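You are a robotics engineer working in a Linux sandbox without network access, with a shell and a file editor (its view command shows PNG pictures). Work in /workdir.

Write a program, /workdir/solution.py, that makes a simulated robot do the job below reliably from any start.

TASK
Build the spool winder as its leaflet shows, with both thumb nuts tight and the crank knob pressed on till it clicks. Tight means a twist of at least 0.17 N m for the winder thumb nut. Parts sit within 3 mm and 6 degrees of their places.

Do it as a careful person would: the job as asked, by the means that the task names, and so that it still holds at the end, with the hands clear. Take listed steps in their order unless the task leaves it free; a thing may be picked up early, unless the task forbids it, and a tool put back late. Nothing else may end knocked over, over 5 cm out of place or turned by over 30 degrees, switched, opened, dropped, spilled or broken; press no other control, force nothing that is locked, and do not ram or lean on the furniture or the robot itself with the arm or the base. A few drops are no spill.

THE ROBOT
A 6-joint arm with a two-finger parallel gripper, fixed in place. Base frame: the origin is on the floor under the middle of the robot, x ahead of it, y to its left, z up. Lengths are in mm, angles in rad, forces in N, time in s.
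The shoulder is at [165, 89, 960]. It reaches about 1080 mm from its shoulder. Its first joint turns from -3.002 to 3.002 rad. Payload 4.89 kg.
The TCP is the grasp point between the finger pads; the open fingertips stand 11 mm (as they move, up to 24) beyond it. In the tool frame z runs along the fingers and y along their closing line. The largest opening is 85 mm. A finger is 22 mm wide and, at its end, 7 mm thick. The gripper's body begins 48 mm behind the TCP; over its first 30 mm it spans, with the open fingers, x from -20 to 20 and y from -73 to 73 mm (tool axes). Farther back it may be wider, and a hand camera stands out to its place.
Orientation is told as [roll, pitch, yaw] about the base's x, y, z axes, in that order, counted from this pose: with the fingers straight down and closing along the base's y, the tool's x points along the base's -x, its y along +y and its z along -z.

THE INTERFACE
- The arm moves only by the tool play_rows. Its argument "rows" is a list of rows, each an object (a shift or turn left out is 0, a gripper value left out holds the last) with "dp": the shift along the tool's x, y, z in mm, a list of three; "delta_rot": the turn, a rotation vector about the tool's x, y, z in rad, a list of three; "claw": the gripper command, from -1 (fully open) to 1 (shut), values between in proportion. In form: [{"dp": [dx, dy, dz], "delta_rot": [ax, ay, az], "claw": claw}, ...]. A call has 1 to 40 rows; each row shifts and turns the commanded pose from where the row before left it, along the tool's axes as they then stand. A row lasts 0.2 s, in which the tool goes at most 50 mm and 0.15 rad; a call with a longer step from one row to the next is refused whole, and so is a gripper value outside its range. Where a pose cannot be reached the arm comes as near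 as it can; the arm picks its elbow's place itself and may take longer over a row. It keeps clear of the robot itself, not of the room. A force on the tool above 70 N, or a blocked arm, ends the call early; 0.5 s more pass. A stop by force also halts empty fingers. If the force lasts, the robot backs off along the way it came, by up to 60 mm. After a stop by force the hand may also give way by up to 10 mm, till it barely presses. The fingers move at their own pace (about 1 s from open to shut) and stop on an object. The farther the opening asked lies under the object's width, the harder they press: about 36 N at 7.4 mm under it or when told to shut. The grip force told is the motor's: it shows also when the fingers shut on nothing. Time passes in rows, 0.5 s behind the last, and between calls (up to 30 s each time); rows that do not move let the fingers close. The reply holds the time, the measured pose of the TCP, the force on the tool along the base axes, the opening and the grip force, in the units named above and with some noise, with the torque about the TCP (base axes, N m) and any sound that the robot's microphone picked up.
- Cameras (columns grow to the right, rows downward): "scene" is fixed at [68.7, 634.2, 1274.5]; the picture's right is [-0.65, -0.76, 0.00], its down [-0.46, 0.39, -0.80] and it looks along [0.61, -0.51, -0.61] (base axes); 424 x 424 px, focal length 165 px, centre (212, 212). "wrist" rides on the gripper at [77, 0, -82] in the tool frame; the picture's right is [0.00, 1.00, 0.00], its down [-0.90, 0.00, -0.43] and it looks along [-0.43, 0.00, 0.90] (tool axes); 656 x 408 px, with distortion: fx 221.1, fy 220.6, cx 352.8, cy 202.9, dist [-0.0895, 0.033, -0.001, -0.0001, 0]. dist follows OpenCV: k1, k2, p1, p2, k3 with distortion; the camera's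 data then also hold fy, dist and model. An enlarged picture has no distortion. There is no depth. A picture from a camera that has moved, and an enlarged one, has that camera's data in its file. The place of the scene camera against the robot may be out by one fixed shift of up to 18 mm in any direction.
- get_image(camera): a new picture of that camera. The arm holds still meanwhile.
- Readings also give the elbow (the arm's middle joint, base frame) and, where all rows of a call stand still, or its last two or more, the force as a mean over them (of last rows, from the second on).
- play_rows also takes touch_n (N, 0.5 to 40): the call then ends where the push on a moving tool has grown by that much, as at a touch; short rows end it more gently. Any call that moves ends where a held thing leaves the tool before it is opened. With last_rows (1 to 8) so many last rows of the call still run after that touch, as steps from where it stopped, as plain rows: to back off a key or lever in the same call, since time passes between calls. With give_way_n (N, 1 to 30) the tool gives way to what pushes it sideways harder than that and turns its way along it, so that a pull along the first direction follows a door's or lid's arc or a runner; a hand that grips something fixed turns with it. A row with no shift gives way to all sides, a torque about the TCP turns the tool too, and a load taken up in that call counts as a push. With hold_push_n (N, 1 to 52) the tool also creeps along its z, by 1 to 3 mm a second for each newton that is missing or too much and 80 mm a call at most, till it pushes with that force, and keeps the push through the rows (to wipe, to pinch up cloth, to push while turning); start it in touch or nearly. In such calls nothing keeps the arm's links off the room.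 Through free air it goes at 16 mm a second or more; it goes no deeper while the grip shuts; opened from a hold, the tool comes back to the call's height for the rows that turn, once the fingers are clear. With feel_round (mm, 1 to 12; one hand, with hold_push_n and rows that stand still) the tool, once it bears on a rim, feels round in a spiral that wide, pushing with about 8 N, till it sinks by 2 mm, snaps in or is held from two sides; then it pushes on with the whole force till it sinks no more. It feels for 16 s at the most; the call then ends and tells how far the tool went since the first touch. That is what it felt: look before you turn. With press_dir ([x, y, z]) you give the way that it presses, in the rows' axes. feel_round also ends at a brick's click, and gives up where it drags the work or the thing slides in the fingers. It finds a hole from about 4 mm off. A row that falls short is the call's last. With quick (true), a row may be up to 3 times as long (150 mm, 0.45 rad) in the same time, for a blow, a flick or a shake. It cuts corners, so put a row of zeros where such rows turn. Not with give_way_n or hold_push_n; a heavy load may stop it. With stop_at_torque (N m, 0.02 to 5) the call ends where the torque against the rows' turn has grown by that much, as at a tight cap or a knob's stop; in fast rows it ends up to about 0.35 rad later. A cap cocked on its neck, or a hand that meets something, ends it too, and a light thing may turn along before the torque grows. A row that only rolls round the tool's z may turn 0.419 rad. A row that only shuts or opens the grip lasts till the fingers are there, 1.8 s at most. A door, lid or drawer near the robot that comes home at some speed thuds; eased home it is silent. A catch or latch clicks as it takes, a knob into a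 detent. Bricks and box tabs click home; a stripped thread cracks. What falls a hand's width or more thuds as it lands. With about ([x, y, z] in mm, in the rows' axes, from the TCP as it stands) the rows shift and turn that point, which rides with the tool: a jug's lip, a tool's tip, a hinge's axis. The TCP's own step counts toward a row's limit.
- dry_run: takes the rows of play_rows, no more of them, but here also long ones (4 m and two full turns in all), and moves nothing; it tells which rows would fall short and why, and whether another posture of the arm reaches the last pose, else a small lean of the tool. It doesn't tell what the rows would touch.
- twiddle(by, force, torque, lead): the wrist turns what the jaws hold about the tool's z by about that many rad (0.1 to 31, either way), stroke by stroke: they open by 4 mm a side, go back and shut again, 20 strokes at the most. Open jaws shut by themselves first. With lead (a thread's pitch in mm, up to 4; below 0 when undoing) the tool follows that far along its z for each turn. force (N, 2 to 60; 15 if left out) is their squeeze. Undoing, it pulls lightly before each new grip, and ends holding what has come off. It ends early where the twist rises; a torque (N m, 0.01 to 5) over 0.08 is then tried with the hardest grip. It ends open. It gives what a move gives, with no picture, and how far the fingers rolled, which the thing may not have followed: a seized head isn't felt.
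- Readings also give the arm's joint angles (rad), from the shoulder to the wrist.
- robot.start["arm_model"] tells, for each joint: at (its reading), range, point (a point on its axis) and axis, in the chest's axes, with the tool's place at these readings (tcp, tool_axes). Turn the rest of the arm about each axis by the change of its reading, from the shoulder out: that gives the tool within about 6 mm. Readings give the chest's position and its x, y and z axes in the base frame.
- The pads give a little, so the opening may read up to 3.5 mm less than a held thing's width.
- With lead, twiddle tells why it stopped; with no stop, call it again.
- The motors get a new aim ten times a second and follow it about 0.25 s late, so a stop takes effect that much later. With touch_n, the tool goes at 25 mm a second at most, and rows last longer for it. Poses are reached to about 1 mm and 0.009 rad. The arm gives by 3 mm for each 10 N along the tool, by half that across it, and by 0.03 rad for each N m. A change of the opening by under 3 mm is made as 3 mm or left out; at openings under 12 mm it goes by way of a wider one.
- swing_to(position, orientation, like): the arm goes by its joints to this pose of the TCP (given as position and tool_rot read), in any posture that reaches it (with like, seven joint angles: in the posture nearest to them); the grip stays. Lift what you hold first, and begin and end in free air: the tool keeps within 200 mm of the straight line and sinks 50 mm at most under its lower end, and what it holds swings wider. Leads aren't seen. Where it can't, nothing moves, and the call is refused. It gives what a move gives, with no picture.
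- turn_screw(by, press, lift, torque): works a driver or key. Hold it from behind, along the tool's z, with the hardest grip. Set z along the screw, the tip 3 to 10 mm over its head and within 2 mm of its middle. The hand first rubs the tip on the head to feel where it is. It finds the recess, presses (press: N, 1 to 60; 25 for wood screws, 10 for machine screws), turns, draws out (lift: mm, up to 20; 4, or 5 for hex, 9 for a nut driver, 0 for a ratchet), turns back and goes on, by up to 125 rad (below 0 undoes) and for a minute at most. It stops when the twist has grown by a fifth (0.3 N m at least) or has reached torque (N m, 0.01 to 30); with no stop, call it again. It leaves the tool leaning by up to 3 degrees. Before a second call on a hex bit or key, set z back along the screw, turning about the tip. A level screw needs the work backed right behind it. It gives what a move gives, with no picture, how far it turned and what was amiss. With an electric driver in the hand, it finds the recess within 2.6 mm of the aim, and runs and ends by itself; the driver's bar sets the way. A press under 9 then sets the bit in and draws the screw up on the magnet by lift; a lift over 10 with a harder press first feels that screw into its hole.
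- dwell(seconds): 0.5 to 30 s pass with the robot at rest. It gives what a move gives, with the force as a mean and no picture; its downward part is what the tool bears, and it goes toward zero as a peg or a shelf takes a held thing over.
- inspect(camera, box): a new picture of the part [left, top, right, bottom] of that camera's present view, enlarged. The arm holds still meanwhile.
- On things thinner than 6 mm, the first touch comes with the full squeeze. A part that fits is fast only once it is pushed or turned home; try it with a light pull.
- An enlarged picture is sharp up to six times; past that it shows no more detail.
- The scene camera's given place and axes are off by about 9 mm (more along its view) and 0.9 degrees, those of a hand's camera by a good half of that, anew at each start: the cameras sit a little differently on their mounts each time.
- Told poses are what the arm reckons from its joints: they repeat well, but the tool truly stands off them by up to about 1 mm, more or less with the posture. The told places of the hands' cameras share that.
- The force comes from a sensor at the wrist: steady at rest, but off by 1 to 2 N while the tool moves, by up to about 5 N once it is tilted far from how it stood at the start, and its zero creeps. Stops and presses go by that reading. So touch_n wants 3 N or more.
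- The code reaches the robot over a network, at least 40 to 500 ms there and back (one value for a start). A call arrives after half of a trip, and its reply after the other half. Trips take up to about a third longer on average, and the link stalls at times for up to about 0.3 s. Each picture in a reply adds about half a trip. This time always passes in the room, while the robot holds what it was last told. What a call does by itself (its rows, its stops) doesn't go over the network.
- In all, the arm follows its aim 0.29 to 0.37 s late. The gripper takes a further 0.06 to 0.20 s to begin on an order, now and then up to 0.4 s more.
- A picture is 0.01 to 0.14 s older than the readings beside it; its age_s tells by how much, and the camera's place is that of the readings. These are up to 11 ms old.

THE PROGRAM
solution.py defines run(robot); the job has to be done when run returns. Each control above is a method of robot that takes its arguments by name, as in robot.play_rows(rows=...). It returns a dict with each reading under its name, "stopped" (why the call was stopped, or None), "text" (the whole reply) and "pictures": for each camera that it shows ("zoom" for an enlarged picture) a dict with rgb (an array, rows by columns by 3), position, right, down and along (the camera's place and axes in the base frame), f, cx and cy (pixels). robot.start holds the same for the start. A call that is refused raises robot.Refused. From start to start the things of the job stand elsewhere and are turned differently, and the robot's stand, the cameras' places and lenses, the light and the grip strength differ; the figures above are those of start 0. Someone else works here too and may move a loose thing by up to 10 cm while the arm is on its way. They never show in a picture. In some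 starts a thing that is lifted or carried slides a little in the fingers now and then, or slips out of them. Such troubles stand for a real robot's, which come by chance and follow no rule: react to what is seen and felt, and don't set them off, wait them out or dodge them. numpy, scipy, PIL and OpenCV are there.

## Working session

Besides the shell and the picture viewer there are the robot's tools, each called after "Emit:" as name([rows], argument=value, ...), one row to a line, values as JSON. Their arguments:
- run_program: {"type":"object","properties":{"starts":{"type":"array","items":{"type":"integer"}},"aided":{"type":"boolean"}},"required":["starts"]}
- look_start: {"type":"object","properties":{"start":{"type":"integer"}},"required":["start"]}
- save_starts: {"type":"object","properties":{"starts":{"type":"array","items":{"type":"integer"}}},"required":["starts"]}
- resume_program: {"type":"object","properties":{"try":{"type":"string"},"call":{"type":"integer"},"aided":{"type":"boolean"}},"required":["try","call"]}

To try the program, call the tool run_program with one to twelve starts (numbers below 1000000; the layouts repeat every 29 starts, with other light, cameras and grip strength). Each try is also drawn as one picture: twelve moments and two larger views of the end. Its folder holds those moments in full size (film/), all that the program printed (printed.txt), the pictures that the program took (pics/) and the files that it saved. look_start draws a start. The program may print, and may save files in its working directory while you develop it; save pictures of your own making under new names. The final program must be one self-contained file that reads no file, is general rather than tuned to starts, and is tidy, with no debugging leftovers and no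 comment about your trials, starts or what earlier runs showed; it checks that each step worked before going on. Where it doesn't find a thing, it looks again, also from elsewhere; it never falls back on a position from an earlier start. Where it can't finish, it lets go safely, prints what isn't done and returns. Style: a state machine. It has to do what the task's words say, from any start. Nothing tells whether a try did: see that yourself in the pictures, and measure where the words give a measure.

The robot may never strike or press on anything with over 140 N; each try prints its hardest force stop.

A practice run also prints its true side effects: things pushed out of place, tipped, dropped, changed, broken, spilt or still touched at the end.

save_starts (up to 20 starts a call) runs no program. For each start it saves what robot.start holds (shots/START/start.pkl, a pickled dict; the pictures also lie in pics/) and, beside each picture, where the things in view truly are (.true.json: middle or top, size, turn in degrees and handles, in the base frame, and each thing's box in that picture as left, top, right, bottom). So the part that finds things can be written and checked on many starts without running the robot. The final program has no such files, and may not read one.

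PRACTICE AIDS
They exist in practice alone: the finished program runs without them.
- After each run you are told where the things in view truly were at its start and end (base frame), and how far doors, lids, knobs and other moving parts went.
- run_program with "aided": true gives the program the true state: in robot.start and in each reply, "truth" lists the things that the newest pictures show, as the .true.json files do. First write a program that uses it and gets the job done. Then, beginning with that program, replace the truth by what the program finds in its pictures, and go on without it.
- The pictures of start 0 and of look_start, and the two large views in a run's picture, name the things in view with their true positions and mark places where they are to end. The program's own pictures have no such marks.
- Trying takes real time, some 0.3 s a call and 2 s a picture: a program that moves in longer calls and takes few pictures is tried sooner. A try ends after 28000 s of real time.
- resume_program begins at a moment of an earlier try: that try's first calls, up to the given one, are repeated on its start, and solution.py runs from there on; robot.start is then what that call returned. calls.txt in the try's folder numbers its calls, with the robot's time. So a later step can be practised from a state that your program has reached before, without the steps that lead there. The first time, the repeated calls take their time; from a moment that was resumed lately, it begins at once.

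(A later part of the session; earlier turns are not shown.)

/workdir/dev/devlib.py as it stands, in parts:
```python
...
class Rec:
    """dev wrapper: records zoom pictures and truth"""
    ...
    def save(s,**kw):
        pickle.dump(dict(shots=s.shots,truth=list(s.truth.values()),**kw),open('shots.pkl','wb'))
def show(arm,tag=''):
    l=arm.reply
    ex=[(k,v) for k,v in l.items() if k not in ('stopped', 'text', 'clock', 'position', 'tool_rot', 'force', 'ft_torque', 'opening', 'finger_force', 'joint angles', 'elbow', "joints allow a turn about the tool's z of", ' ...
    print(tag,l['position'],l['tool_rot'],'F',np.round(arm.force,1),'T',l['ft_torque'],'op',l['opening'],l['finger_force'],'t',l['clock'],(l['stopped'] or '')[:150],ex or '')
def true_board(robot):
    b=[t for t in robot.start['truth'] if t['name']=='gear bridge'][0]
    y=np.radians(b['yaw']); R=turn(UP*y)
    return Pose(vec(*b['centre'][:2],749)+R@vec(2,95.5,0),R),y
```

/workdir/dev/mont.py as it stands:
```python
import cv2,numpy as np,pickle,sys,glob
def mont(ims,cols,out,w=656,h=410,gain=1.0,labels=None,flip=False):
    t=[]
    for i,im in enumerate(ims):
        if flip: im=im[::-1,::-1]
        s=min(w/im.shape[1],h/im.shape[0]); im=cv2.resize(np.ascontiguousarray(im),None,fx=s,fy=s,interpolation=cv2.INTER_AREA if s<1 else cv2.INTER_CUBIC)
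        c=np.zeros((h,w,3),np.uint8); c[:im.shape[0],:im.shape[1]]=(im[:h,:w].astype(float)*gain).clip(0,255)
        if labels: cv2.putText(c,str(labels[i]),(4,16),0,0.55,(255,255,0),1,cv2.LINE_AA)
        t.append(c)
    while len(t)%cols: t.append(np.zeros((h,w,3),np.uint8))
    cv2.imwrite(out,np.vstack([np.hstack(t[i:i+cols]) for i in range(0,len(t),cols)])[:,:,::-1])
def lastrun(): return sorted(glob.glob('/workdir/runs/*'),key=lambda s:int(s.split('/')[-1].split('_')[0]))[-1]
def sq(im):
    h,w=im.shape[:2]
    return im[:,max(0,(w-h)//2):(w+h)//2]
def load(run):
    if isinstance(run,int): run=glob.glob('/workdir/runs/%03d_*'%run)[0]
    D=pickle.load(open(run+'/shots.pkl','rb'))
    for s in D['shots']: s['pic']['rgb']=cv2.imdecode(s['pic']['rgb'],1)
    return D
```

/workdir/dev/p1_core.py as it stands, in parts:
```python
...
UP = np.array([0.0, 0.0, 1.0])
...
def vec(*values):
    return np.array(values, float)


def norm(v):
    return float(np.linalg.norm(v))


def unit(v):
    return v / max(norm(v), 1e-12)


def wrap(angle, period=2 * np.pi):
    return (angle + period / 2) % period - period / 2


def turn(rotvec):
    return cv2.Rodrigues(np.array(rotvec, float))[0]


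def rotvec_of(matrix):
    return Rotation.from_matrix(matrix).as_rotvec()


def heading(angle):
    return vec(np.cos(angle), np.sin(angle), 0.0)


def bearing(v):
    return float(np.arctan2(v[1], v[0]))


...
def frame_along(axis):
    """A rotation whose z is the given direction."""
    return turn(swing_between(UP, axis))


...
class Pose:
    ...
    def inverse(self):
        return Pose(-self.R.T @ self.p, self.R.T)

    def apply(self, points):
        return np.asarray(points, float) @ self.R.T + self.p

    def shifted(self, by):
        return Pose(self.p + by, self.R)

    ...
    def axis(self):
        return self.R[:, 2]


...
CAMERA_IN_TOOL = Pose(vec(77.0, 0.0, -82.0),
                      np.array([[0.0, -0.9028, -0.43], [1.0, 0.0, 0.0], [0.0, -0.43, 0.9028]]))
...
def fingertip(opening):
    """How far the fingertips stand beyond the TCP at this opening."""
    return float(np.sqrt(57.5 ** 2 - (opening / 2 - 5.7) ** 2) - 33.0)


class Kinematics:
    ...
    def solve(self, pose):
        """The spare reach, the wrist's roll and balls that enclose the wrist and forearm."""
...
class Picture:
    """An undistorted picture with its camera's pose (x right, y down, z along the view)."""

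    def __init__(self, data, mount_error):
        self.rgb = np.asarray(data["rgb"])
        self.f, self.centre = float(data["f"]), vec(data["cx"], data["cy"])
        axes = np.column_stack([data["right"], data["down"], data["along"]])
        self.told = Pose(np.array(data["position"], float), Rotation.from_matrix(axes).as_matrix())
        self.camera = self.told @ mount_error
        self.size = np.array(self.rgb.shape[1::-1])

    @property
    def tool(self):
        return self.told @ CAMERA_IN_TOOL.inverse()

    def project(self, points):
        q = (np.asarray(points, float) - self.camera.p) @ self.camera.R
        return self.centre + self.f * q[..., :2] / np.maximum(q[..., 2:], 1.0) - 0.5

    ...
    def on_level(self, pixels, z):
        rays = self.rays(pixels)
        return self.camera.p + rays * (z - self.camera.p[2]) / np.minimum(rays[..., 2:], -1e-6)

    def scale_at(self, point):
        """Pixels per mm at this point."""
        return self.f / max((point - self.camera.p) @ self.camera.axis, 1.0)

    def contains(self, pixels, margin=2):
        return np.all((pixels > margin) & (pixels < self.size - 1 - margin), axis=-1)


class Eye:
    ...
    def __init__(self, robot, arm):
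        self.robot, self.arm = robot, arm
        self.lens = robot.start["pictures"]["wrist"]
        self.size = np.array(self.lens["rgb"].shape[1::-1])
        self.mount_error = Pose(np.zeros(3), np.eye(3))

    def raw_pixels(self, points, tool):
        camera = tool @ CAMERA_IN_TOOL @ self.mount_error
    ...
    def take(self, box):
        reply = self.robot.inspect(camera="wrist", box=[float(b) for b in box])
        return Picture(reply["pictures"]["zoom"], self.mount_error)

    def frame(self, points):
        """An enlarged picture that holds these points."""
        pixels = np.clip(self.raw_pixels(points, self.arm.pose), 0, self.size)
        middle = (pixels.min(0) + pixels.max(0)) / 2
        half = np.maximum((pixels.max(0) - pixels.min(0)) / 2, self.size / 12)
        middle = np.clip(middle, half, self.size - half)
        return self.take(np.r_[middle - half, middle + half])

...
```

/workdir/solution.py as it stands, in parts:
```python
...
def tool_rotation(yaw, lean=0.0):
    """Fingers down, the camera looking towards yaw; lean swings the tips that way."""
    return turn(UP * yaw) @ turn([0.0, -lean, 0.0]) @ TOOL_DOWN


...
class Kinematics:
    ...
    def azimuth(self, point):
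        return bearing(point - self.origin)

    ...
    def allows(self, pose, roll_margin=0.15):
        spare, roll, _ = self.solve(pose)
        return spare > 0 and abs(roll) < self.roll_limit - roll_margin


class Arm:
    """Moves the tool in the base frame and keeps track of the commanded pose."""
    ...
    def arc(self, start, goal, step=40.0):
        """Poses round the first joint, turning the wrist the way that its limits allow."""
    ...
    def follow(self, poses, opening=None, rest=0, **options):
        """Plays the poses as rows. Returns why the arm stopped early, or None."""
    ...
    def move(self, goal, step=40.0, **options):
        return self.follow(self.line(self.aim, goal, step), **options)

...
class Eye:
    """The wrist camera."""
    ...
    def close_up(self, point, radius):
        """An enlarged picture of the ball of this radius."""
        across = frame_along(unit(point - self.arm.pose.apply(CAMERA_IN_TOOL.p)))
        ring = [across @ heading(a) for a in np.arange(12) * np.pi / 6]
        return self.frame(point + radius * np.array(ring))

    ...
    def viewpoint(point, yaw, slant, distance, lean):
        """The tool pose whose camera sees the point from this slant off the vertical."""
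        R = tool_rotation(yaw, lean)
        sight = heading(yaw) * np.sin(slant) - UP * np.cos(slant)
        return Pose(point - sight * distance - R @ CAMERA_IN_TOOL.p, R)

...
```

```bash
cd /workdir
cat > dev/p2_vision.py <<'EOF'


# ----------------------------------------------------------------------------- shape models

OUTLINE, CREASE, HOLE = 0, 1, 2


class Shape:
    """Convex solids with their edges, in the thing's own frame (z up, foot at the origin)."""

    def __init__(self, colour=None, spacing=1.6):
        self.colour, self.spacing = colour, spacing
        self.solids, self.cones, self.corners = [], [], []
        self.samples = np.zeros((0, 10))

    def add_edges(self, points, tangents, outward, kind):
        block = np.column_stack([points, tangents, outward, np.full(len(points), kind)])
        self.samples = np.vstack([self.samples, block])

    def ring(self, centre, radius, rise, kind):
        count = int(np.clip(2 * np.pi * radius / self.spacing, 20, 64))
        radial = np.array([heading(a) for a in np.arange(count) * 2 * np.pi / count])
        self.add_edges(centre + radius * radial, np.cross(UP, radial), radial + UP * rise, kind)

    def line(self, a, b, outward, kind=CREASE):
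        count = int(np.clip(norm(b - a) / self.spacing, 2, 40))
        along = (np.arange(count)[:, None] + 0.5) / count
        self.add_edges(a + (b - a) * along, np.tile(unit(b - a), (count, 1)), np.tile(outward, (count, 1)), kind)

    def solid(self, bottom, top):
        """The convex solid between two level polygons, listed anticlockwise."""
        normals = np.cross(np.roll(bottom, -1, 0) - bottom, top - bottom)
        normals /= np.linalg.norm(normals, axis=1, keepdims=True)
        offsets = np.r_[(normals * bottom).sum(1) - 0.2, top[0, 2] - 0.1, -bottom[0, 2] - 0.1]
        self.solids.append((np.vstack([normals, UP, -UP]), offsets))
        self.corners.append(np.vstack([bottom, top]))
        return normals

    def turned(self, profile, at=(0.0, 0.0), rims=None):
        """A body of revolution; the profile lists (radius, height) from the bottom up."""
        middle = vec(*at, 0.0)
        radial = np.array([heading(a) for a in np.arange(20) * np.pi / 10])
        for (r0, z0), (r1, z1) in zip(profile, profile[1:]):
            if z1 > z0:
                self.solid(middle + r0 * radial + UP * z0, middle + r1 * radial + UP * z1)
                self.cones.append((middle, r0, z0, r1, z1))
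        for k in range(len(profile)) if rims is None else rims:
            radius, z = profile[k]
            below = k > 0 and profile[k - 1][1] < z
            above = k + 1 < len(profile) and profile[k + 1][1] > z
            self.ring(middle + UP * z, radius, float(below) - float(above), CREASE)
        return self

    def block(self, x, y, z, taper=0.0, edges=True):
        """A box between the given limits whose top is narrower by taper on each side."""
        signs = np.array([[-1, -1], [1, -1], [1, 1], [-1, 1]])
        middle, half = vec(sum(x), sum(y)) / 2, vec(x[1] - x[0], y[1] - y[0]) / 2
        bottom = np.column_stack([middle + signs * half, np.full(4, z[0])])
        top = np.column_stack([middle + signs * (half - taper), np.full(4, z[1])])
        normals = self.solid(bottom, top)
        for k in range(4 if edges else 0):
            self.line(top[k], top[(k + 1) % 4], normals[k] + UP)
            self.line(bottom[k], bottom[(k + 1) % 4], normals[k] - UP)
            self.line(bottom[k], top[k], normals[k] + normals[k - 1])
        return self

    def bore(self, radius, *heights, at=(0.0, 0.0)):
        for z in heights:
            self.ring(vec(*at, z), radius, 0.0, HOLE)
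        return self

    @property
    def vertices(self):
        return np.vstack(self.corners)

    def crossings(self, eye, points):
        """Whether the sight lines to the points meet the shape before them, and at all."""
        rays = points - eye
        length = np.linalg.norm(rays, axis=1)
        before, anywhere = np.zeros(len(points), bool), np.zeros(len(points), bool)
        for normals, offsets in self.solids:
            slope = rays @ normals.T
            slope[np.abs(slope) < 1e-9] = 1e-9
            at = (offsets - normals @ eye) / slope
            enter = np.where(slope < 0, at, 0.0).max(1)
            meets = enter < np.where(slope > 0, at, np.inf).min(1)
            anywhere |= meets
            before |= meets & ((1 - enter) * length > 0.05)
        return before, anywhere

    def edges_from(self, eye):
        """The visible edge samples: points, tangents, outward directions and kinds."""
        blocks = [self.samples]
        for middle, r0, z0, r1, z1 in self.cones:
            offset = eye - middle
            slope = (r1 - r0) / (z1 - z0)
            cosine = (r0 + slope * (offset[2] - z0)) / max(norm(offset[:2]), 1e-6)
            count = min(int((z1 - z0) / self.spacing), 24)
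            if abs(cosine) < 0.98 and count:
                along = (np.arange(count)[:, None] + 0.5) / count
                for side in (-1, 1):
                    radial = heading(bearing(offset) + side * np.arccos(cosine))
                    a, b = middle + r0 * radial + UP * z0, middle + r1 * radial + UP * z1
                    rest = np.tile(np.r_[unit(b - a), radial, CREASE], (count, 1))
                    blocks.append(np.column_stack([a + (b - a) * along, rest]))
        rows = np.vstack(blocks)
        hidden, backed = self.crossings(eye, rows[:, :3])
        rows[(rows[:, 9] == CREASE) & ~backed, 9] = OUTLINE
        rows = rows[~hidden]
        return rows[:, :3], rows[:, 3:6], rows[:, 6:9], rows[:, 9]


def finger_shape(opening, margin=0.8):
    """The two fingers, with the links behind them, in the tool frame."""
    shape, tip = Shape(), fingertip(opening)
    for inner, outer, half_width, z in ((0.0, 8.0, 11.0, (tip - 38.0, tip)), (6.0, 16.0, 9.0, (tip - 38.0, tip - 4.0)),
                                        (0.5, 34.0, 19.0, (-70.0, tip - 37.0))):
        for side in (-1, 1):
            y = sorted((side * (opening / 2 + inner - margin), side * (opening / 2 + outer + margin)))
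            shape.block((-half_width - margin, half_width + margin), y, (z[0], z[1] + margin), edges=False)
    return shape


# ----------------------------------------------------------------------------- colours

HUES = {"orange": (19, 9, 0.66), "yellow": (48, 10, 0.68), "green": (138, 22, 0.38), "teal": (176, 16, 0.38),
        "blue": (216, 18, 0.45), "purple": (260, 20, 0.35), "pink": (336, 9, 0.42), "red": (353, 9, 0.55)}


def ramp(value, low, high):
    return np.clip((value - low) / (high - low), 0.0, 1.0)


def likeness(rgb, colour):
    """How much white-balanced pixels look like the colour, from 0 to 1."""
    hsv = cv2.cvtColor(np.ascontiguousarray(rgb, np.float32).reshape(-1, 1, 3), cv2.COLOR_RGB2HSV)
    hue, saturation, value = hsv.reshape(-1, 3).T
    if colour in HUES:
        middle, width, least = HUES[colour]
        result = (ramp(np.abs(wrap(hue - middle, 360.0)), width * 1.3, width * 0.7)
                  * ramp(saturation, least - 0.08, least + 0.08) * ramp(value, 15.0, 35.0))
    elif colour == "black":
        result = ramp(value, 85.0, 50.0) * ramp(saturation * value, 26.0, 14.0)
    elif colour == "white":
        result = ramp(value, 70.0, 110.0) * ramp(saturation, 0.36, 0.22)
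    else:
        result = np.zeros_like(hue)
    return result.reshape(rgb.shape[:-1])


# ----------------------------------------------------------------------------- fitting shapes to edges

def sample(image, pixels):
    flat = np.asarray(pixels, np.float32).reshape(-1, pixels.shape[-2], 2)
    values = cv2.remap(image, flat[..., 0], flat[..., 1], cv2.INTER_LINEAR, borderMode=cv2.BORDER_REPLICATE)
    return values.reshape(pixels.shape[:-1] + image.shape[2:])


def edge_strength(profiles, kinds, colour, step):
    """Evidence for an edge of each kind along colour profiles that run from inside to outside."""
    slope = ndimage.gaussian_filter1d(profiles, 0.8, axis=1, order=1, mode="nearest") / step
    size = np.sqrt((slope ** 2).mean(-1))
    gate = np.full(size.shape, 0.6)
    gate[kinds == HOLE] = slope[kinds == HOLE].mean(-1) > 0
    outline = kinds == OUTLINE
    if colour in HUES or colour == "black":
        like = np.pad(likeness(profiles[outline], colour), ((0, 0), (3, 3)), mode="edge")
        inside, outside = like[:, :-6], like[:, 6:]
        gate[outline] = 0.15 + 0.35 * inside + 0.5 * np.clip(inside - outside, 0, 1)
    else:
        gate[outline] = 1.0
    return size, gate * size / (size + 1.5)


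class Edges:
    """The edge samples of a shape that one picture can show."""

    def __init__(self, shape, pose, picture, blockers=(), limit=None):
        self.picture, self.colour = picture, shape.colour
        points, tangents, outward, kinds = shape.edges_from(pose.inverse().apply(picture.camera.p))
        world = pose.apply(points)
        pixels = picture.project(world)
        keep = picture.contains(pixels)
        for other, where in list(blockers) + picture.blockers:
            back = where.inverse()
            keep &= ~other.crossings(back.apply(picture.camera.p), back.apply(world))[0]
        self.share = keep.mean() if len(keep) else 0.0
        along = picture.project(world + 0.1 * tangents @ pose.R.T) - pixels
        length = np.linalg.norm(along, axis=1)
        keep &= length > 0.025 * picture.scale_at(pose.p)
        normals = along[:, ::-1] * vec(1, -1) / np.maximum(length, 1e-9)[:, None]
        out = picture.project(world + 0.1 * outward @ pose.R.T) - pixels
        normals *= np.where((normals * out).sum(1) < 0, -1.0, 1.0)[:, None]
        chosen = np.flatnonzero(keep)
        if limit and len(chosen) > limit:
            chosen = chosen[np.linspace(0, len(chosen) - 1, limit).astype(int)]
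        self.points, self.pixels = points[chosen], pixels[chosen]
        self.normals, self.kinds = normals[chosen], kinds[chosen]
        self.scale = picture.scale_at(pose.p)

    def match(self, reach):
        """Finds the best edge within reach (mm) across each sample; sets offsets and weights."""
        self.offsets = self.weights = np.zeros(len(self.points))
        if not len(self.points):
            return self
        reach = max(reach * self.scale, 1.5)
        step = max(1.0, reach / 20)
        steps = step * np.arange(-int(reach / step) - 5, int(reach / step) + 6)
        line = self.pixels[:, None] + self.normals[:, None] * steps[:, None]
        aside = self.normals[:, None, ::-1] * vec(1.5, -1.5)
        profiles = sum(sample(self.picture.smooth, line + k * aside) for k in (-1, 0, 1)) / 3
        size, strength = edge_strength(profiles, self.kinds, self.colour, step)
        peak = (size[:, 1:-1] >= size[:, :-2]) & (size[:, 1:-1] > size[:, 2:]) & (np.abs(steps[1:-1]) <= reach + 0.5)
        best = (strength[:, 1:-1] * peak * np.exp(-(steps[1:-1] / reach) ** 2)).argmax(1)
        row = np.arange(len(best))
        left, middle, right = size[row, best], size[row, best + 1], size[row, best + 2]
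        fine = np.clip(0.5 * (left - right) / np.minimum(left - 2 * middle + right, -1e-9), -0.5, 0.5)
        self.offsets = steps[best + 1] + step * fine
        self.weights = strength[row, best + 1] * peak[row, best]
        return self

    def misses(self, pose):
        """How far (mm) the samples at this pose lie from the matched edges."""
        pixels = self.picture.project(pose.apply(self.points))
        return (((pixels - self.pixels) * self.normals).sum(1) - self.offsets) / self.scale


def solve_robustly(misses, weights, spreads, softness, start):
    """Gauss-Newton steps on parameters with a zero-mean prior; outliers lose their weight."""
    x = start.copy()
    free = np.flatnonzero(spreads > 0)
    error = misses(x)
    nudges = np.minimum(spreads[free] * 1e-2, 1e-3)
    slopes = np.column_stack([(misses(x + np.eye(len(x))[k] * h) - error) / h for k, h in zip(free, nudges)])
    change = np.zeros(len(free))
    for _ in range(5):
        w = weights / (1 + ((error + slopes @ change) / softness) ** 2) / (4 * softness ** 2)
        prior = 1 / spreads[free] ** 2
        change = -np.linalg.solve(slopes.T @ (slopes * w[:, None]) + np.diag(prior),
                                  slopes.T @ (w * error) + prior * x[free])
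    x[free] += change
    return x


@dataclass
class Fit:
    pose: Pose
    quality: float
    share: float


def judge(shape, pose, pictures, blockers=()):
    """The share of the shape's edges that the pictures confirm at this pose."""
    views = [Edges(shape, pose, picture, blockers).match(0.5) for picture in pictures]
    found = sum((v.weights / (1 + (v.offsets / max(0.3 * v.scale, 1.0)) ** 2)).sum() for v in views)
    possible = sum(np.where(v.kinds == CREASE, 0.6, 1.0).sum() for v in views)
    return Fit(pose, found / (possible + 5.0), float(np.mean([v.share for v in views])))


def refine(shape, pose, pictures, spreads, axes=np.eye(3), pivot=None, reaches=(2.0, 1.2, 0.7, 0.5), blockers=()):
    """Fits the pose to the pictures' edges. spreads are the prior's shifts and turns along axes."""
    pivot = pose.p if pivot is None else pose.apply(pivot)

    def moved(x):
        return pose.turned(axes @ x[3:], pivot).shifted(axes @ x[:3])

    x = np.zeros(6)
    for reach in reaches:
        views = [Edges(shape, moved(x), picture, blockers).match(reach) for picture in pictures]
        weights = np.concatenate([v.weights for v in views])
        if weights.sum() < 3:
            break
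        x = solve_robustly(lambda y: np.concatenate([v.misses(moved(y)) for v in views]),
                           weights, np.array(spreads, float), 0.3 * reach, x)
    return judge(shape, moved(x), pictures, blockers)


class EdgeMaps:
    """Coarse maps of edge evidence by kind and direction, for searching a picture quickly."""

    DIRECTIONS = 16

    def __init__(self, picture, colour, point, resolution):
        self.picture = picture
        self.zoom = min(1.0, resolution / picture.scale_at(point))
        small = cv2.resize(picture.smooth, None, fx=self.zoom, fy=self.zoom, interpolation=cv2.INTER_AREA)
        dx, dy = (cv2.Sobel(small, cv2.CV_32F, *order, scale=1 / 8) for order in ((1, 0), (0, 1)))
        whole = np.sqrt((dx ** 2 + dy ** 2).mean(-1))
        like = likeness(small, colour).astype(np.float32)
        self.maps = np.zeros((3, self.DIRECTIONS) + whole.shape, np.float32)
        for k in range(self.DIRECTIONS):
            c, s = heading(2 * np.pi * k / self.DIRECTIONS)[:2]
            slope = c * dx + s * dy
            size = np.sqrt((slope ** 2).mean(-1))
            strength = size / (size + 3.0) * (size / (whole + 1e-6)) ** 4
            inside, outside = (ndimage.shift(like, (side * s, side * c), order=1, mode="nearest") for side in (1.5, -1.5))
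            gate = 0.15 + 0.35 * inside + 0.5 * np.clip(inside - outside, 0, 1)
            if colour not in HUES and colour != "black":
                gate = 1.0
            for kind, evidence in ((OUTLINE, gate * strength), (CREASE, 0.6 * strength),
                                   (HOLE, strength * (slope.mean(-1) > 0))):
                self.maps[kind, k] = cv2.GaussianBlur(cv2.dilate(evidence.astype(np.float32), np.ones((3, 3))), (0, 0), 1.0)

    def scores(self, edges, pose, shifts):
        """Summed evidence for the edges with the pose shifted by each of the shifts."""
        centre = pose.apply(edges.points.mean(0))
        moves = np.rint((self.picture.project(centre + shifts) - self.picture.project(centre)) * self.zoom).astype(int)
        low, size = moves.min(0), np.ptp(moves, axis=0) + 1
        total = np.zeros(size[::-1], np.float32)
        corners = np.rint((edges.pixels + 0.5) * self.zoom - 0.5).astype(int) + low
        bins = np.rint(np.arctan2(edges.normals[:, 1], edges.normals[:, 0]) * self.DIRECTIONS / (2 * np.pi))
        for (x, y), kind, k in zip(corners, edges.kinds.astype(int), bins.astype(int) % self.DIRECTIONS):
            patch = self.maps[kind, k, max(y, 0):max(y + size[1], 0), max(x, 0):max(x + size[0], 0)]
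            total[max(-y, 0):max(-y, 0) + patch.shape[0], max(-x, 0):max(-x, 0) + patch.shape[1]] += patch
        return total[moves[:, 1] - low[1], moves[:, 0] - low[0]]


def search(shape, poses, shifts, pictures, blockers=(), keep=4, resolution=2.0):
    """The poses, each at its best shift, that agree most with the pictures."""
    maps = [EdgeMaps(picture, shape.colour, poses[0].p, resolution) for picture in pictures]
    ranked = []
    for pose in poses:
        total, possible = np.zeros(len(shifts)), 5.0
        for edge_map in maps:
            edges = Edges(shape, pose, edge_map.picture, blockers, limit=120)
            if len(edges.points):
                total += edge_map.scores(edges, pose, shifts)
                possible += np.where(edges.kinds == CREASE, 0.6, 1.0).sum()
        best = total.argmax()
        ranked.append((total[best] / possible, pose.shifted(shifts[best])))
    return [pose for _, pose in sorted(ranked, key=lambda item: -item[0])[:keep]]


def grid(*axes):
    return np.stack(np.meshgrid(*axes, indexing="ij"), -1).reshape(-1, len(axes)).astype(float)


def span(reach, step=1.0):
    return step * np.arange(-int(reach / step), int(reach / step) + 1)
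EOF
python3 - <<'EOF'
import re
s=open('/workdir/dev/p1_core.py').read()
s=s.replace('''    def __init__(self, data, mount_error):
        self.rgb = np.asarray(data["rgb"])
''','''    def __init__(self, data, mount_error, gains, opening):
        self.rgb = np.asarray(data["rgb"], np.float32) * np.asarray(gains, np.float32)
        self.smooth = cv2.GaussianBlur(self.rgb, (0, 0), 0.9)
''').replace('''        self.size = np.array(self.rgb.shape[1::-1])

    @property
    def tool(self):
        return self.told @ CAMERA_IN_TOOL.inverse()
''','''        self.size = np.array(self.rgb.shape[1::-1])
        self.tool = self.told @ CAMERA_IN_TOOL.inverse()
        self.blockers = [(finger_shape(opening), self.tool)]
''').replace('''Picture(reply["pictures"]["zoom"], self.mount_error)''','''Picture(reply["pictures"]["zoom"], self.mount_error, self.gains, self.arm.opening)''').replace('''        self.mount_error = Pose(np.zeros(3), np.eye(3))
''','''        self.mount_error = Pose(np.zeros(3), np.eye(3))
        self.gains = np.ones(3)
''')
open('/workdir/dev/p1_core.py','w').write(s)
EOF
cat > dev/col.py <<'EOF'
import sys; sys.path.insert(0,'dev')
from mont import *
exec(open('dev/p1_core.py').read()+open('dev/p2_vision.py').read())
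I=Pose(np.zeros(3),np.eye(3))
import json
# colours in start wrist pics and tiles
for run in sorted(glob.glob('runs/009_*')):
    D=load(run); B=Pose(*D['B'])
    for s in D['shots']:
        p=Picture(s['pic'],I,np.ones(3),85)
        out=[]
        for n,P in (('plate',[-20,5,16]),('wood',[-20,-45,0]),('table',[-250,230,-9]),('table2',[150,260,-9]),('bridge',[10,-95,20])):
            q=p.project(B.apply(P))
            if p.contains(q,6): x,y=q.astype(int); out.append((n,np.median(p.rgb[y-2:y+3,x-2:x+3].reshape(-1,3),0).astype(int).tolist()))
        print(run[-1],s['tag'],int(p.rgb.mean()),out)
    break
EOF
python3 dev/col.py
```

```text
3 find 110 [('plate', [84, 89, 90]), ('wood', [154, 132, 94]), ('table2', [166, 168, 157]), ('bridge', [46, 124, 119])]
3 find 108 [('plate', [81, 88, 90]), ('wood', [153, 133, 92]), ('table', [176, 178, 166]), ('table2', [155, 156, 146]), ('bridge', [40, 121, 116])]
3 plate0 110 [('plate', [88, 93, 96]), ('wood', [169, 147, 105]), ('bridge', [54, 134, 127])]
3 calib 98 [('plate', [100, 105, 108])]
3 calib 87 [('plate', [78, 83, 84])]
3 calib 105 [('plate', [94, 100, 103]), ('wood', [178, 154, 112]), ('bridge', [62, 136, 130])]
3 calib 95 [('plate', [103, 108, 109]), ('wood', [150, 128, 93]), ('bridge', [77, 135, 130])]
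3 calib 105 [('plate', [94, 99, 102]), ('wood', [170, 144, 103])]
3 calib 98 [('plate', [84, 89, 92]), ('wood', [166, 144, 102])]
3 calib 88 [('plate', [88, 96, 96])]
3 tile 150 []
3 tile 147 [('table', [189, 189, 176])]
3 tile 110 [('plate', [77, 82, 84]), ('wood', [147, 128, 91]), ('bridge', [44, 118, 112])]
3 tile 132 [('table', [192, 192, 180]), ('table2', [176, 178, 166])]
3 tile 107 []
3 tile 101 [('table2', [151, 152, 142])]
```

```bash
cd /workdir; cat > dev/p3_kit.py <<'EOF'


# ----------------------------------------------------------------------------- the kit

AXLE_HOLES = [vec(x, 0.0, 0.0) for x in (-76.4, -19.1, 38.2, 80.5)]
POST_HOLE = vec(-6.4, 58.0, 0.0)
PLATE_HOLES = np.array(AXLE_HOLES + [POST_HOLE])
BRIDGE_LENGTH, BRIDGE_WIDTH = 300.0, 38.0


def plate_shape():
    shape = Shape()
    for hole in AXLE_HOLES:
        shape.bore(4.05, 0.0, at=hole[:2])
    return shape.bore(5.05, 0.0, at=POST_HOLE[:2])


def blobs(mask, least=1):
    """The pixel coordinates of each connected region."""
    labels, _ = ndimage.label(mask)
    found = []
    for k, box in enumerate(ndimage.find_objects(labels)):
        rows, columns = np.nonzero(labels[box] == k + 1)
        if len(rows) >= least:
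            found.append(np.column_stack([columns + box[1].start, rows + box[0].start]).astype(float))
    return found


def spot_bridge(picture, viewer):
    """The pose of a level teal bar of the bridge's proportions, y pointing away from the viewer."""
    best = None
    for pixels in blobs(likeness(picture.smooth, "teal") > 0.5, 150):
        if picture.rays(pixels)[:, 2].max() > -0.2 or not picture.contains(pixels).all():
            continue
        flat = picture.on_level(pixels, picture.camera.p[2] - 400.0)
        middle, sides, angle = cv2.minAreaRect(flat[:, :2].astype(np.float32))
        misfit = abs(np.log(max(sides) / max(min(sides), 1.0) / 7.3))
        scale = (BRIDGE_LENGTH + 2.0) / max(sides)
        if misfit < 0.3 and 0.4 < scale < 2.0 and (best is None or misfit < best[0]):
            place = picture.camera.p + (vec(*middle, flat[0, 2]) - picture.camera.p) * scale
            yaw = np.radians(angle) + (np.pi / 2 if sides[1] > sides[0] else 0.0)
            if heading(yaw + np.pi / 2) @ (place - viewer) < 0:
                yaw += np.pi
            best = misfit, Pose(place, turn(UP * yaw))
    return best and best[1]


def spot_plate(picture, level):
    """The kit frame from the pattern of the plate's five holes, which lie near this level."""
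    grey = np.log(picture.smooth.mean(2) + 10.0)
    size = 2.6 * picture.f / (picture.camera.p[2] - level)
    dark = cv2.GaussianBlur(grey, (0, 0), 2 * size) - cv2.GaussianBlur(grey, (0, 0), 0.7 * size)
    rows, columns = np.nonzero((dark == ndimage.maximum_filter(dark, int(4 * size))) & (dark > 0.06))
    order = np.argsort(-dark[rows, columns])[:80]
    spots = picture.on_level(np.column_stack([columns, rows])[order], level) @ vec(1, 0, 0).astype(complex)
    spots += 1j * picture.on_level(np.column_stack([columns, rows])[order], level)[:, 1]
    model = PLATE_HOLES[:, 0] + 1j * PLATE_HOLES[:, 1]
    best = None
    for first in spots:
        for last in spots:
            factor = (last - first) / (model[3] - model[0])
            if 0.85 < abs(factor) < 1.15:
                misfit = np.abs((first + factor * (model - model[0]))[:, None] - spots).min(1).max()
                if misfit < 2.5 and (best is None or misfit < best[0]):
                    origin = first - factor * model[0]
                    place = picture.camera.p + (vec(origin.real, origin.imag, level) - picture.camera.p) / abs(factor)
                    best = misfit, Pose(place, turn(UP * np.angle(factor)))
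    return best and best[1]


def plate_holes_in(picture, kit):
    """Where the picture shows the plate's holes, or None."""
    shape = plate_shape()
    guess = search(shape, [kit], grid(span(16, 0.5), span(16, 0.5), [0]), [picture], keep=1)[0]
    fit = refine(shape, guess, [picture], (3, 3, 8, 0.015, 0.015, 0.02), reaches=(3.0, 2.5, 1.5, 0.8, 0.5))
    return picture.project(fit.pose.apply(PLATE_HOLES)) if fit.quality > 0.4 and fit.share > 0.7 else None


def adjust(sightings, kit, level=None):
    """The camera's mounting error and the kit frame that explain all sightings of the plate."""
    def unpack(x):
        place = kit.p + x[6:9] if level is None else vec(*(kit.p + x[6:9])[:2], level)
        return Pose(x[:3], turn(x[3:6])), Pose(place, turn(UP * x[9]) @ kit.R)

    def misses(x):
        mount, frame = unpack(x)
        parts = [x[:3] / 200, x[3:6], x[8:9] / 1000]
        for picture, pixels in sightings:
            picture.camera = picture.told @ mount
            parts.append((picture.project(frame.apply(PLATE_HOLES)) - pixels).ravel() / picture.scale_at(frame.p))
        return np.concatenate(parts)

    result = least_squares(misses, np.zeros(10), x_scale=[1, 1, 1, .005, .005, .005, 1, 1, 1, .005],
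                           loss="soft_l1", f_scale=0.3)
    return (*unpack(result.x), float(np.sqrt(np.mean(result.fun ** 2))))


def white_balance(picture, kit):
    """Channel gains that make the plate neutral and the board of a standard brightness."""
    def median(x, y, z):
        return np.median(sample(picture.smooth, picture.project(kit.apply(grid(x, y, [z])))[None])[0], axis=0)

    plate = median(span(110, 5), 20 + span(12, 4), 0.0)
    wood = median(span(140, 5), -75 + span(12, 4), -16.0)
    gains = plate.mean() / plate * vec(0.965, 0.995, 1.04)
    return gains * 175.0 / (wood * gains).max()
EOF
cat > dev/t_kit.py <<'EOF'
import sys; sys.path.insert(0,'dev')
from mont import *
import time
exec(open('dev/p1_core.py').read()+open('dev/p2_vision.py').read()+open('dev/p3_kit.py').read())
I=Pose(np.zeros(3),np.eye(3))
for run in sorted(glob.glob('runs/009_*')):
    D=load(run); B=Pose(*D['B']); S=D['shots']
    P=[Picture(s['pic'],I,np.ones(3),85) for s in S]
    for p in P[:3]:
        b=spot_bridge(p,vec(60,0,0)); print('bridge',b and B.inverse().apply(b.p).round(1),b and np.degrees(bearing(B.R.T@b.R[:,0])).round(1))
    t=time.time(); kit=spot_plate(P[2],b.p[2]-4); print(B.inverse().apply(kit.p).round(1),time.time()-t, white_balance(P[2],kit))
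    sg=[(p,plate_holes_in(p,kit)) for p,s in zip(P,S) if s['tag']=='calib']
    print([q is not None for p,q in sg],time.time()-t)
    m,kit,r=adjust([s for s in sg if s[1] is not None],kit)
    print(m.p.round(2),np.degrees(rotvec_of(m.R)).round(2),B.inverse().apply(kit.p).round(2),r)
EOF
python3 dev/t_kit.py
```

```text
bridge None None
bridge [  4.2 -98.5   8.2] 0.5
bridge [  2.5 -99.   12.9] 0.1
[ 1.4 25.9 12.6] 0.01930093765258789 [1.11053045 1.07512281 1.09114214]
[True, True, True, True, True, True, True] 1.8005156517028809
[ 3.28  1.83 -2.34] [-0.28  0.1   0.24] [-2.54 28.61 16.44] 0.05718456756319727
bridge [ -2.7 -97.3  10.9] 0.0
bridge [ -7.8 -95.1  12. ] 0.1
bridge [  -2.6 -100.    19.1] 0.0
[-3.5 24.9 18.8] 0.01955723762512207 [1.03284047 1.05793602 1.08204497]
[True, True, True, True, True, True, True] 1.9381577968597412
[-4.21 -0.26  3.15] [-0.45  0.35  0.27] [-1.62 28.68 17.6 ] 0.11771777353950244
bridge [  3.8 -94.8   2.8] -0.2
bridge [  4.3 -94.5   0.9] -0.2
bridge [  0.5 -95.4   7.3] -0.2
[ 0.3 29.8  7. ] 0.02081751823425293 [1.09686409 1.09801764 1.11208535]
[True, True, True, True, True, True, True] 2.0451207160949707
[ 3.11  1.98 -8.05] [-0.21 -0.06 -0.16] [-1.6  29.3  16.69] 0.08648256431278388
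```

```bash
cd /workdir; cat >> dev/devlib.py <<'EOF'
def dev_calibrate(rec,arm,eye,touch=True):
    B,y=true_board(rec); fy=y+np.pi/2
    def go(pose):
        st=arm.follow(arm.arc(arm.aim,pose),rest=1)
        if st or norm(arm.pose.p-pose.p)>2: print('short',rec.tag,st,arm.pose.p-pose.p); arm.aim=arm.pose
    rec.tag='plate0'
    go(eye.viewpoint(B.apply([0,-20,14]),fy,0.25,380,0.1)); p=eye.frame(B.apply([[-200,-140,14],[200,-140,14],[-200,130,14],[200,130,14]]))
    kit=spot_plate(p,765); eye.gains=white_balance(p,kit)
    rec.tag='calib'; sg=[]
    for dy,sl,d,le in ((0,0.6,260,0.35),(-1.3,0.25,200,0),(1.3,0.25,200,0),(0,0.25,200,-0.15),(0,0.35,160,0)):
        go(eye.viewpoint(kit.apply([0,20,0]),fy+dy,sl,d,le)); p=eye.frame(kit.apply([[-100,-22,0],[100,-22,0],[-100,75,0],[100,75,0]]))
        q=plate_holes_in(p,kit)
        if q is not None: sg.append((p,q))
    m,kit,r=adjust(sg,kit); print('cal',len(sg),m.p.round(2),kit.p.round(2),round(r,3))
    if touch:
        P=kit.apply([10,25,0]); R=tool_rotation(fy)
        arm.move(Pose(P+UP*(fingertip(20)+8),R),opening=20)
        arm.move(Pose(P+UP*(fingertip(20)-5),R),step=1.5,touch_n=4)
        z=arm.pose.p[2]-fingertip(20); show(arm,'touch')
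        arm.move(Pose(P+UP*120,R),opening=85)
        m,kit,r=adjust(sg,kit,z); print('cal',m.p.round(2),kit.p.round(2),round(r,3))
    eye.mount_error=m
    return B,kit,fy,go
EOF
cat > dev/mk.sh <<'EOF'
#!/bin/bash
# usage: mk.sh experiment.py
cd /workdir; cat dev/p[0-9]_*.py dev/devlib.py $1 > solution.py; python3 -m py_compile solution.py && echo built
EOF
chmod +x dev/mk.sh; cat > dev/e1.py <<'EOF'
def run(robot):
    rec=Rec(robot); arm=Arm(rec); eye=Eye(rec,arm); kin=arm.kin
    B,kit,fy,go=dev_calibrate(rec,arm,eye)
    things=[('crank gear',[396,454,779],52),('double gear',[281,394,765],45),('idler gear',[438,300,759],28),('spindle gear',[323,211,773],34),('crank',[633,-98,763],34),('hub',[742,-147,780],48),
     ('nut',[721,-62,756],16),('roller',[817,-110,757],16),('spacer',[675,-187,755],14),('pillar',[795,-40,766],20),('knob',[917,96,750],20),('axle',[836,71,785],25),('post',[925,-18,815],62),
     ('stud1',kit.apply([-136,0,30]),35),('stud2',kit.apply([136,0,30]),35),('bridgeL',B.apply([-100,-95,20]),55),('bridgeM',B.apply([0,-95,20]),55),('bridgeR',B.apply([100,-95,20]),55),('rack',B.apply([290,134,10]),110)]
    for n,P,r in things:
        P=np.array(P,float); rec.tag=n; az=kin.azimuth(P)
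        for dy,sl,d,le in ((0,0.3,170,0.05),(0.9,0.6,190,0.25),(-0.9,0.6,190,0.25),(0,1.25,260,0.8)):
            if n=='post': d+=60
            pose=eye.viewpoint(P,az+dy,sl,d,le)
            if not kin.allows(pose): print('skip',n,dy,sl); continue
            if sl>1: go(pose.shifted(UP*100))
            go(pose); eye.close_up(P,r)
            if sl>1: go(pose.shifted(UP*100))
        go(Pose(arm.aim.p*vec(1,1,0)+UP*max(arm.aim.p[2],930),arm.aim.R))
    rec.save(B=(B.p,B.R),kit=(kit.p,kit.R),m=(eye.mount_error.p,eye.mount_error.R),gains=eye.gains)
EOF
dev/mk.sh dev/e1.py
```

```text
built
```

Emit:
run_program(starts=[0], aided=true)

```text
start 0: the program ran to its end; ended at 298 s after 188 calls; force stops 0; side effects: none; picture: runs/010_start0/film.png
truly, at the start (base frame, mm): steel axle middle [806.0, 100.0, 776.0], turned -45.0 degrees; steel axle middle [836.0, 71.0, 776.0], turned -45.0 degrees; steel axle middle [865.0, 41.0, 776.0], turned -45.0 degrees; steel axle middle [895.0, 11.0, 776.0], turned -45.0 degrees; gear spacer middle [730.0, 66.0, 755.0], turned 128.0 degrees; gear spacer middle [675.0, -187.0, 755.0], turned -155.0 degrees; bridge pillar middle [795.0, -40.0, 766.0], turned 31.0 degrees; crank gear middle [396.0, 454.0, 779.0], turned -45.0 degrees; double gear middle [281.0, 394.0, 765.0], turned 85.0 degrees; idler gear middle [438.0, 300.0, 759.0], turned 57.0 degrees; spindle gear middle [323.0, 211.0, 773.0], turned -117.0 degrees; gear bridge middle [497.0, 84.0, 764.0], turned -45.0 degrees; winder crank middle [633.0, -98.0, 763.0], turned 34.0 degrees; spool hub middle [742.0, -147.0, 780.0], turned -45.0 degrees; winder thumb nut middle [721.0, -62.0, 756.0], turned -154.0 degrees; crank knob middle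 [917.0, 96.0, 750.0], turned -129.0 degrees
truly, at the end (base frame, mm): steel axle middle [806.0, 100.0, 776.0], turned -45.0 degrees; steel axle middle [836.0, 71.0, 776.0], turned -45.0 degrees; steel axle middle [865.0, 41.0, 776.0], turned -45.0 degrees; steel axle middle [895.0, 11.0, 776.0], turned -45.0 degrees; gear spacer middle [730.0, 66.0, 755.0], turned 128.0 degrees; bridge pillar middle [795.0, -40.0, 766.0], turned 31.0 degrees; bridge pillar middle [989.0, 60.0, 757.0], turned -105.0 degrees; crank gear middle [396.0, 454.0, 779.0], turned -45.0 degrees; double gear middle [281.0, 394.0, 765.0], turned 85.0 degrees; idler gear middle [438.0, 300.0, 759.0], turned 57.0 degrees; spindle gear middle [323.0, 211.0, 773.0], turned -117.0 degrees; gear bridge middle [497.0, 84.0, 764.0], turned -45.0 degrees; spool hub middle [742.0, -147.0, 780.0], turned -45.0 degrees; guide post middle [925.0, -18.0, 810.0], turned -45.0 degrees; guide roller middle [817.0, -110.0, 757.0], turned -25.0 degrees; winder thumb nut middle [721.0, -62.0, 756.0], turned -154.0 degrees
cal 5 [-4.38 -1.7  -9.35] [585.29 173.09 765.14] 0.053
touch [610.2, 183.5, 789.1] [0.001, -0.002, 0.785] F [-0.6  0.5  0.5] T [-0.07, -0.07, 0.01] op 20.5 0.1 t 25.3 stopped in row 9: the force on the tool changed by as much as was asked; the commanded pose now lies on the row's line, as far along as the tool got 
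cal [-4.38 -1.64 -8.98] [585.3  173.1  764.76] 0.06
skip crank gear 0 1.25
skip double gear 0 1.25
skip idler gear 0 1.25
short spindle gear None [-1.31956701  0.85359339 -1.31305312]
skip spindle gear 0 1.25
skip crank 0 1.25
short hub None [1.54557094 1.57929663 0.50971694]
short roller None [ 0.21796698 -1.70553815 -1.61305312]
skip stud1 0 1.25
skip bridgeL 0 1.25
skip bridgeM 0 1.25
skip bridgeR 0 1.25
short rack None [-0.88250179 -0.02051283 -2.05807783]
```

```bash
cd /workdir; cat > dev/p4_parts.py <<'EOF'


# ----------------------------------------------------------------------------- the parts

def with_square(shape, z):
    return shape.block((-6.5, 6.5), (-6.5, 6.5), (z, z + 10.0)).block((-6.5, 6.5), (-6.5, 6.5), (z + 10.0, z + 14.0), 1.6)


SHAPES = {
    "axle": Shape().turned([(3.0, 0), (4.0, 1.2), (4.0, 52.8), (3.0, 54)]),
    "spacer": Shape("white").turned([(9, 0), (9, 12)]).bore(4.5, 0, 12),
    "pillar": Shape("black").turned([(9, 0), (9, 34)]).bore(3.6, 0, 34),
    "nut": Shape("red").turned([(7, 0), (7, 4), (11.6, 4), (11.6, 14)], rims=(0, 2, 3)).bore(3.3, 0, 14),
    "roller": Shape("pink").turned([(13, 0), (13, 4), (9, 8), (13, 12), (13, 16)]).bore(3.6, 0, 16),
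    "knob": Shape("black").turned([(9, 0), (9, 16), (10.5, 24), (8.5, 30)], rims=(0, 3)).bore(4.0, 0),
    "hub": Shape("white").turned([(13, 0), (13, 14), (36, 14), (36, 18), (26, 18), (26, 50), (23, 62)], rims=(0, 2, 3, 4, 6)),
    "post": Shape("purple").turned([(5, 0), (5, 13), (8, 13), (8, 100), (3, 100), (3, 116)], rims=(0, 2, 3, 5)),
    "crank gear": Shape("orange").turned([(35.2, 0), (35.2, 10), (10, 10), (10, 46)]),
    "double gear": Shape("blue").turned([(14.2, 0), (14.2, 12), (32.2, 12), (32.2, 22), (10, 22), (10, 33)], rims=(0, 2, 3, 4, 5)).bore(4.5, 0, 33),
    "idler gear": Shape("yellow").turned([(17.2, 0), (17.2, 10), (10, 10), (10, 21)]).bore(4.5, 0, 21),
    "spindle gear": Shape("green").turned([(17.2, 0), (17.2, 10), (10, 10), (10, 34)]),
    "crank": Shape("orange").turned([(13, 0), (13, 12)]).turned([(8, 0), (8, 12)], at=(37, 0)).block((10, 37), (-8, 8), (0, 12)).turned([(4, 12), (4, 28)], at=(37, 0)),
    "stud": Shape().turned([(3, 0), (3, 57), (2.2, 58)]),
}
EOF
cat > dev/ov.py <<'EOF'
import sys; sys.path.insert(0,'/workdir/dev')
from mont import *
import time,glob
for _f in sorted(glob.glob('/workdir/dev/p[0-9]_*.py')): exec(compile(open(_f).read(),_f,'exec'))
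def pics_of(D,tag=None):
    m=Pose(*D['m'])
    return [Picture(s['pic'],m,D['gains'],s['op']) for s in D['shots'] if tag is None or s['tag']==tag]
def overlay(shape,pose,pic,k=2,blockers=(),crop=True,gain=1.2):
    im=cv2.resize((pic.rgb*gain).clip(0,255).astype(np.uint8),None,fx=k,fy=k,interpolation=cv2.INTER_CUBIC)
    if pose is not None:
      e=Edges(shape,pose,pic,blockers)
      for q,kind in zip(e.pixels,e.kinds):
        cv2.circle(im,tuple(int(v) for v in np.rint(((q+0.5)*k-0.5)*8)),12,[(0,255,0),(0,255,255),(255,255,0)][int(kind)],-1,cv2.LINE_AA,3)
    return sq(im) if crop else im
EOF
cat > dev/g1.py <<'EOF'
exec(open('/workdir/dev/ov.py').read())
D=load(10); kit=Pose(*D['kit'])
T={'crank gear':[396,454,749],'double gear':[281,394,749],'idler gear':[438,300,749],'spindle gear':[323,211,749],'crank':[633,-98,749],'hub':[742,-147,749],'nut':[721,-62,749],'roller':[817,-110,749],'spacer':[675,-187,749],'pillar':[795,-40,749],'knob':[917,96,750],'axle':[836,71,749],'post':[925,-18,752],'stud1':kit.apply([-136,0,0]),'stud2':kit.apply([136,0,0])}
ims=[];F={}
for n in sys.argv[1].split(','):
    P=np.array(T[n],float); sh=SHAPES[n.rstrip('12')]; pics=pics_of(D,n); t=time.time()
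    if n=='knob': poses=[Pose(P-heading(a)*15,frame_along(heading(a))) for a in np.arange(24)*np.pi/12]; sp=(2,2,1,.1,.1,.2)
    elif n=='crank': poses=[Pose(P-turn(UP*a)@vec(16,0,0),turn(UP*a)) for a in np.radians([34])]; sp=(2,2,.1,.001,.001,.1)
    else: poses=[Pose(P,np.eye(3))]; sp=(2,2,0,0,0,0)
    g=search(sh,poses,grid(span(4,.5),span(4,.5),[0]),pics,keep=2)
    f=max((refine(sh,x,pics,sp) for x in g),key=lambda f:f.quality)
    print(n,f.pose.p.round(2),kit.inverse().apply(f.pose.p).round(2),f.pose.axis.round(2),round(f.quality,2),round(time.time()-t,2))
    o=[overlay(sh,f.pose,p) for p in pics]; ims+=[o[0],o[1],o[-1]]
mont(ims,6 if len(ims)>9 else 3,'tmp/a.png',*([330,330] if len(ims)>9 else [520,520]),flip=True)
EOF
python3 dev/g1.py "nut,roller,knob"
```

```text
nut [719.81 -60.48 749.  ] [260.3  -70.01 -15.76] [0. 0. 1.] 0.37 0.22
roller [ 815.73 -108.52  749.  ] [362.08 -36.14 -15.76] [0. 0. 1.] 0.35 0.23
knob [905.64  86.42 750.11] [287.78 165.27 -14.65] [0.69 0.72 0.02] 0.4 0.31
```

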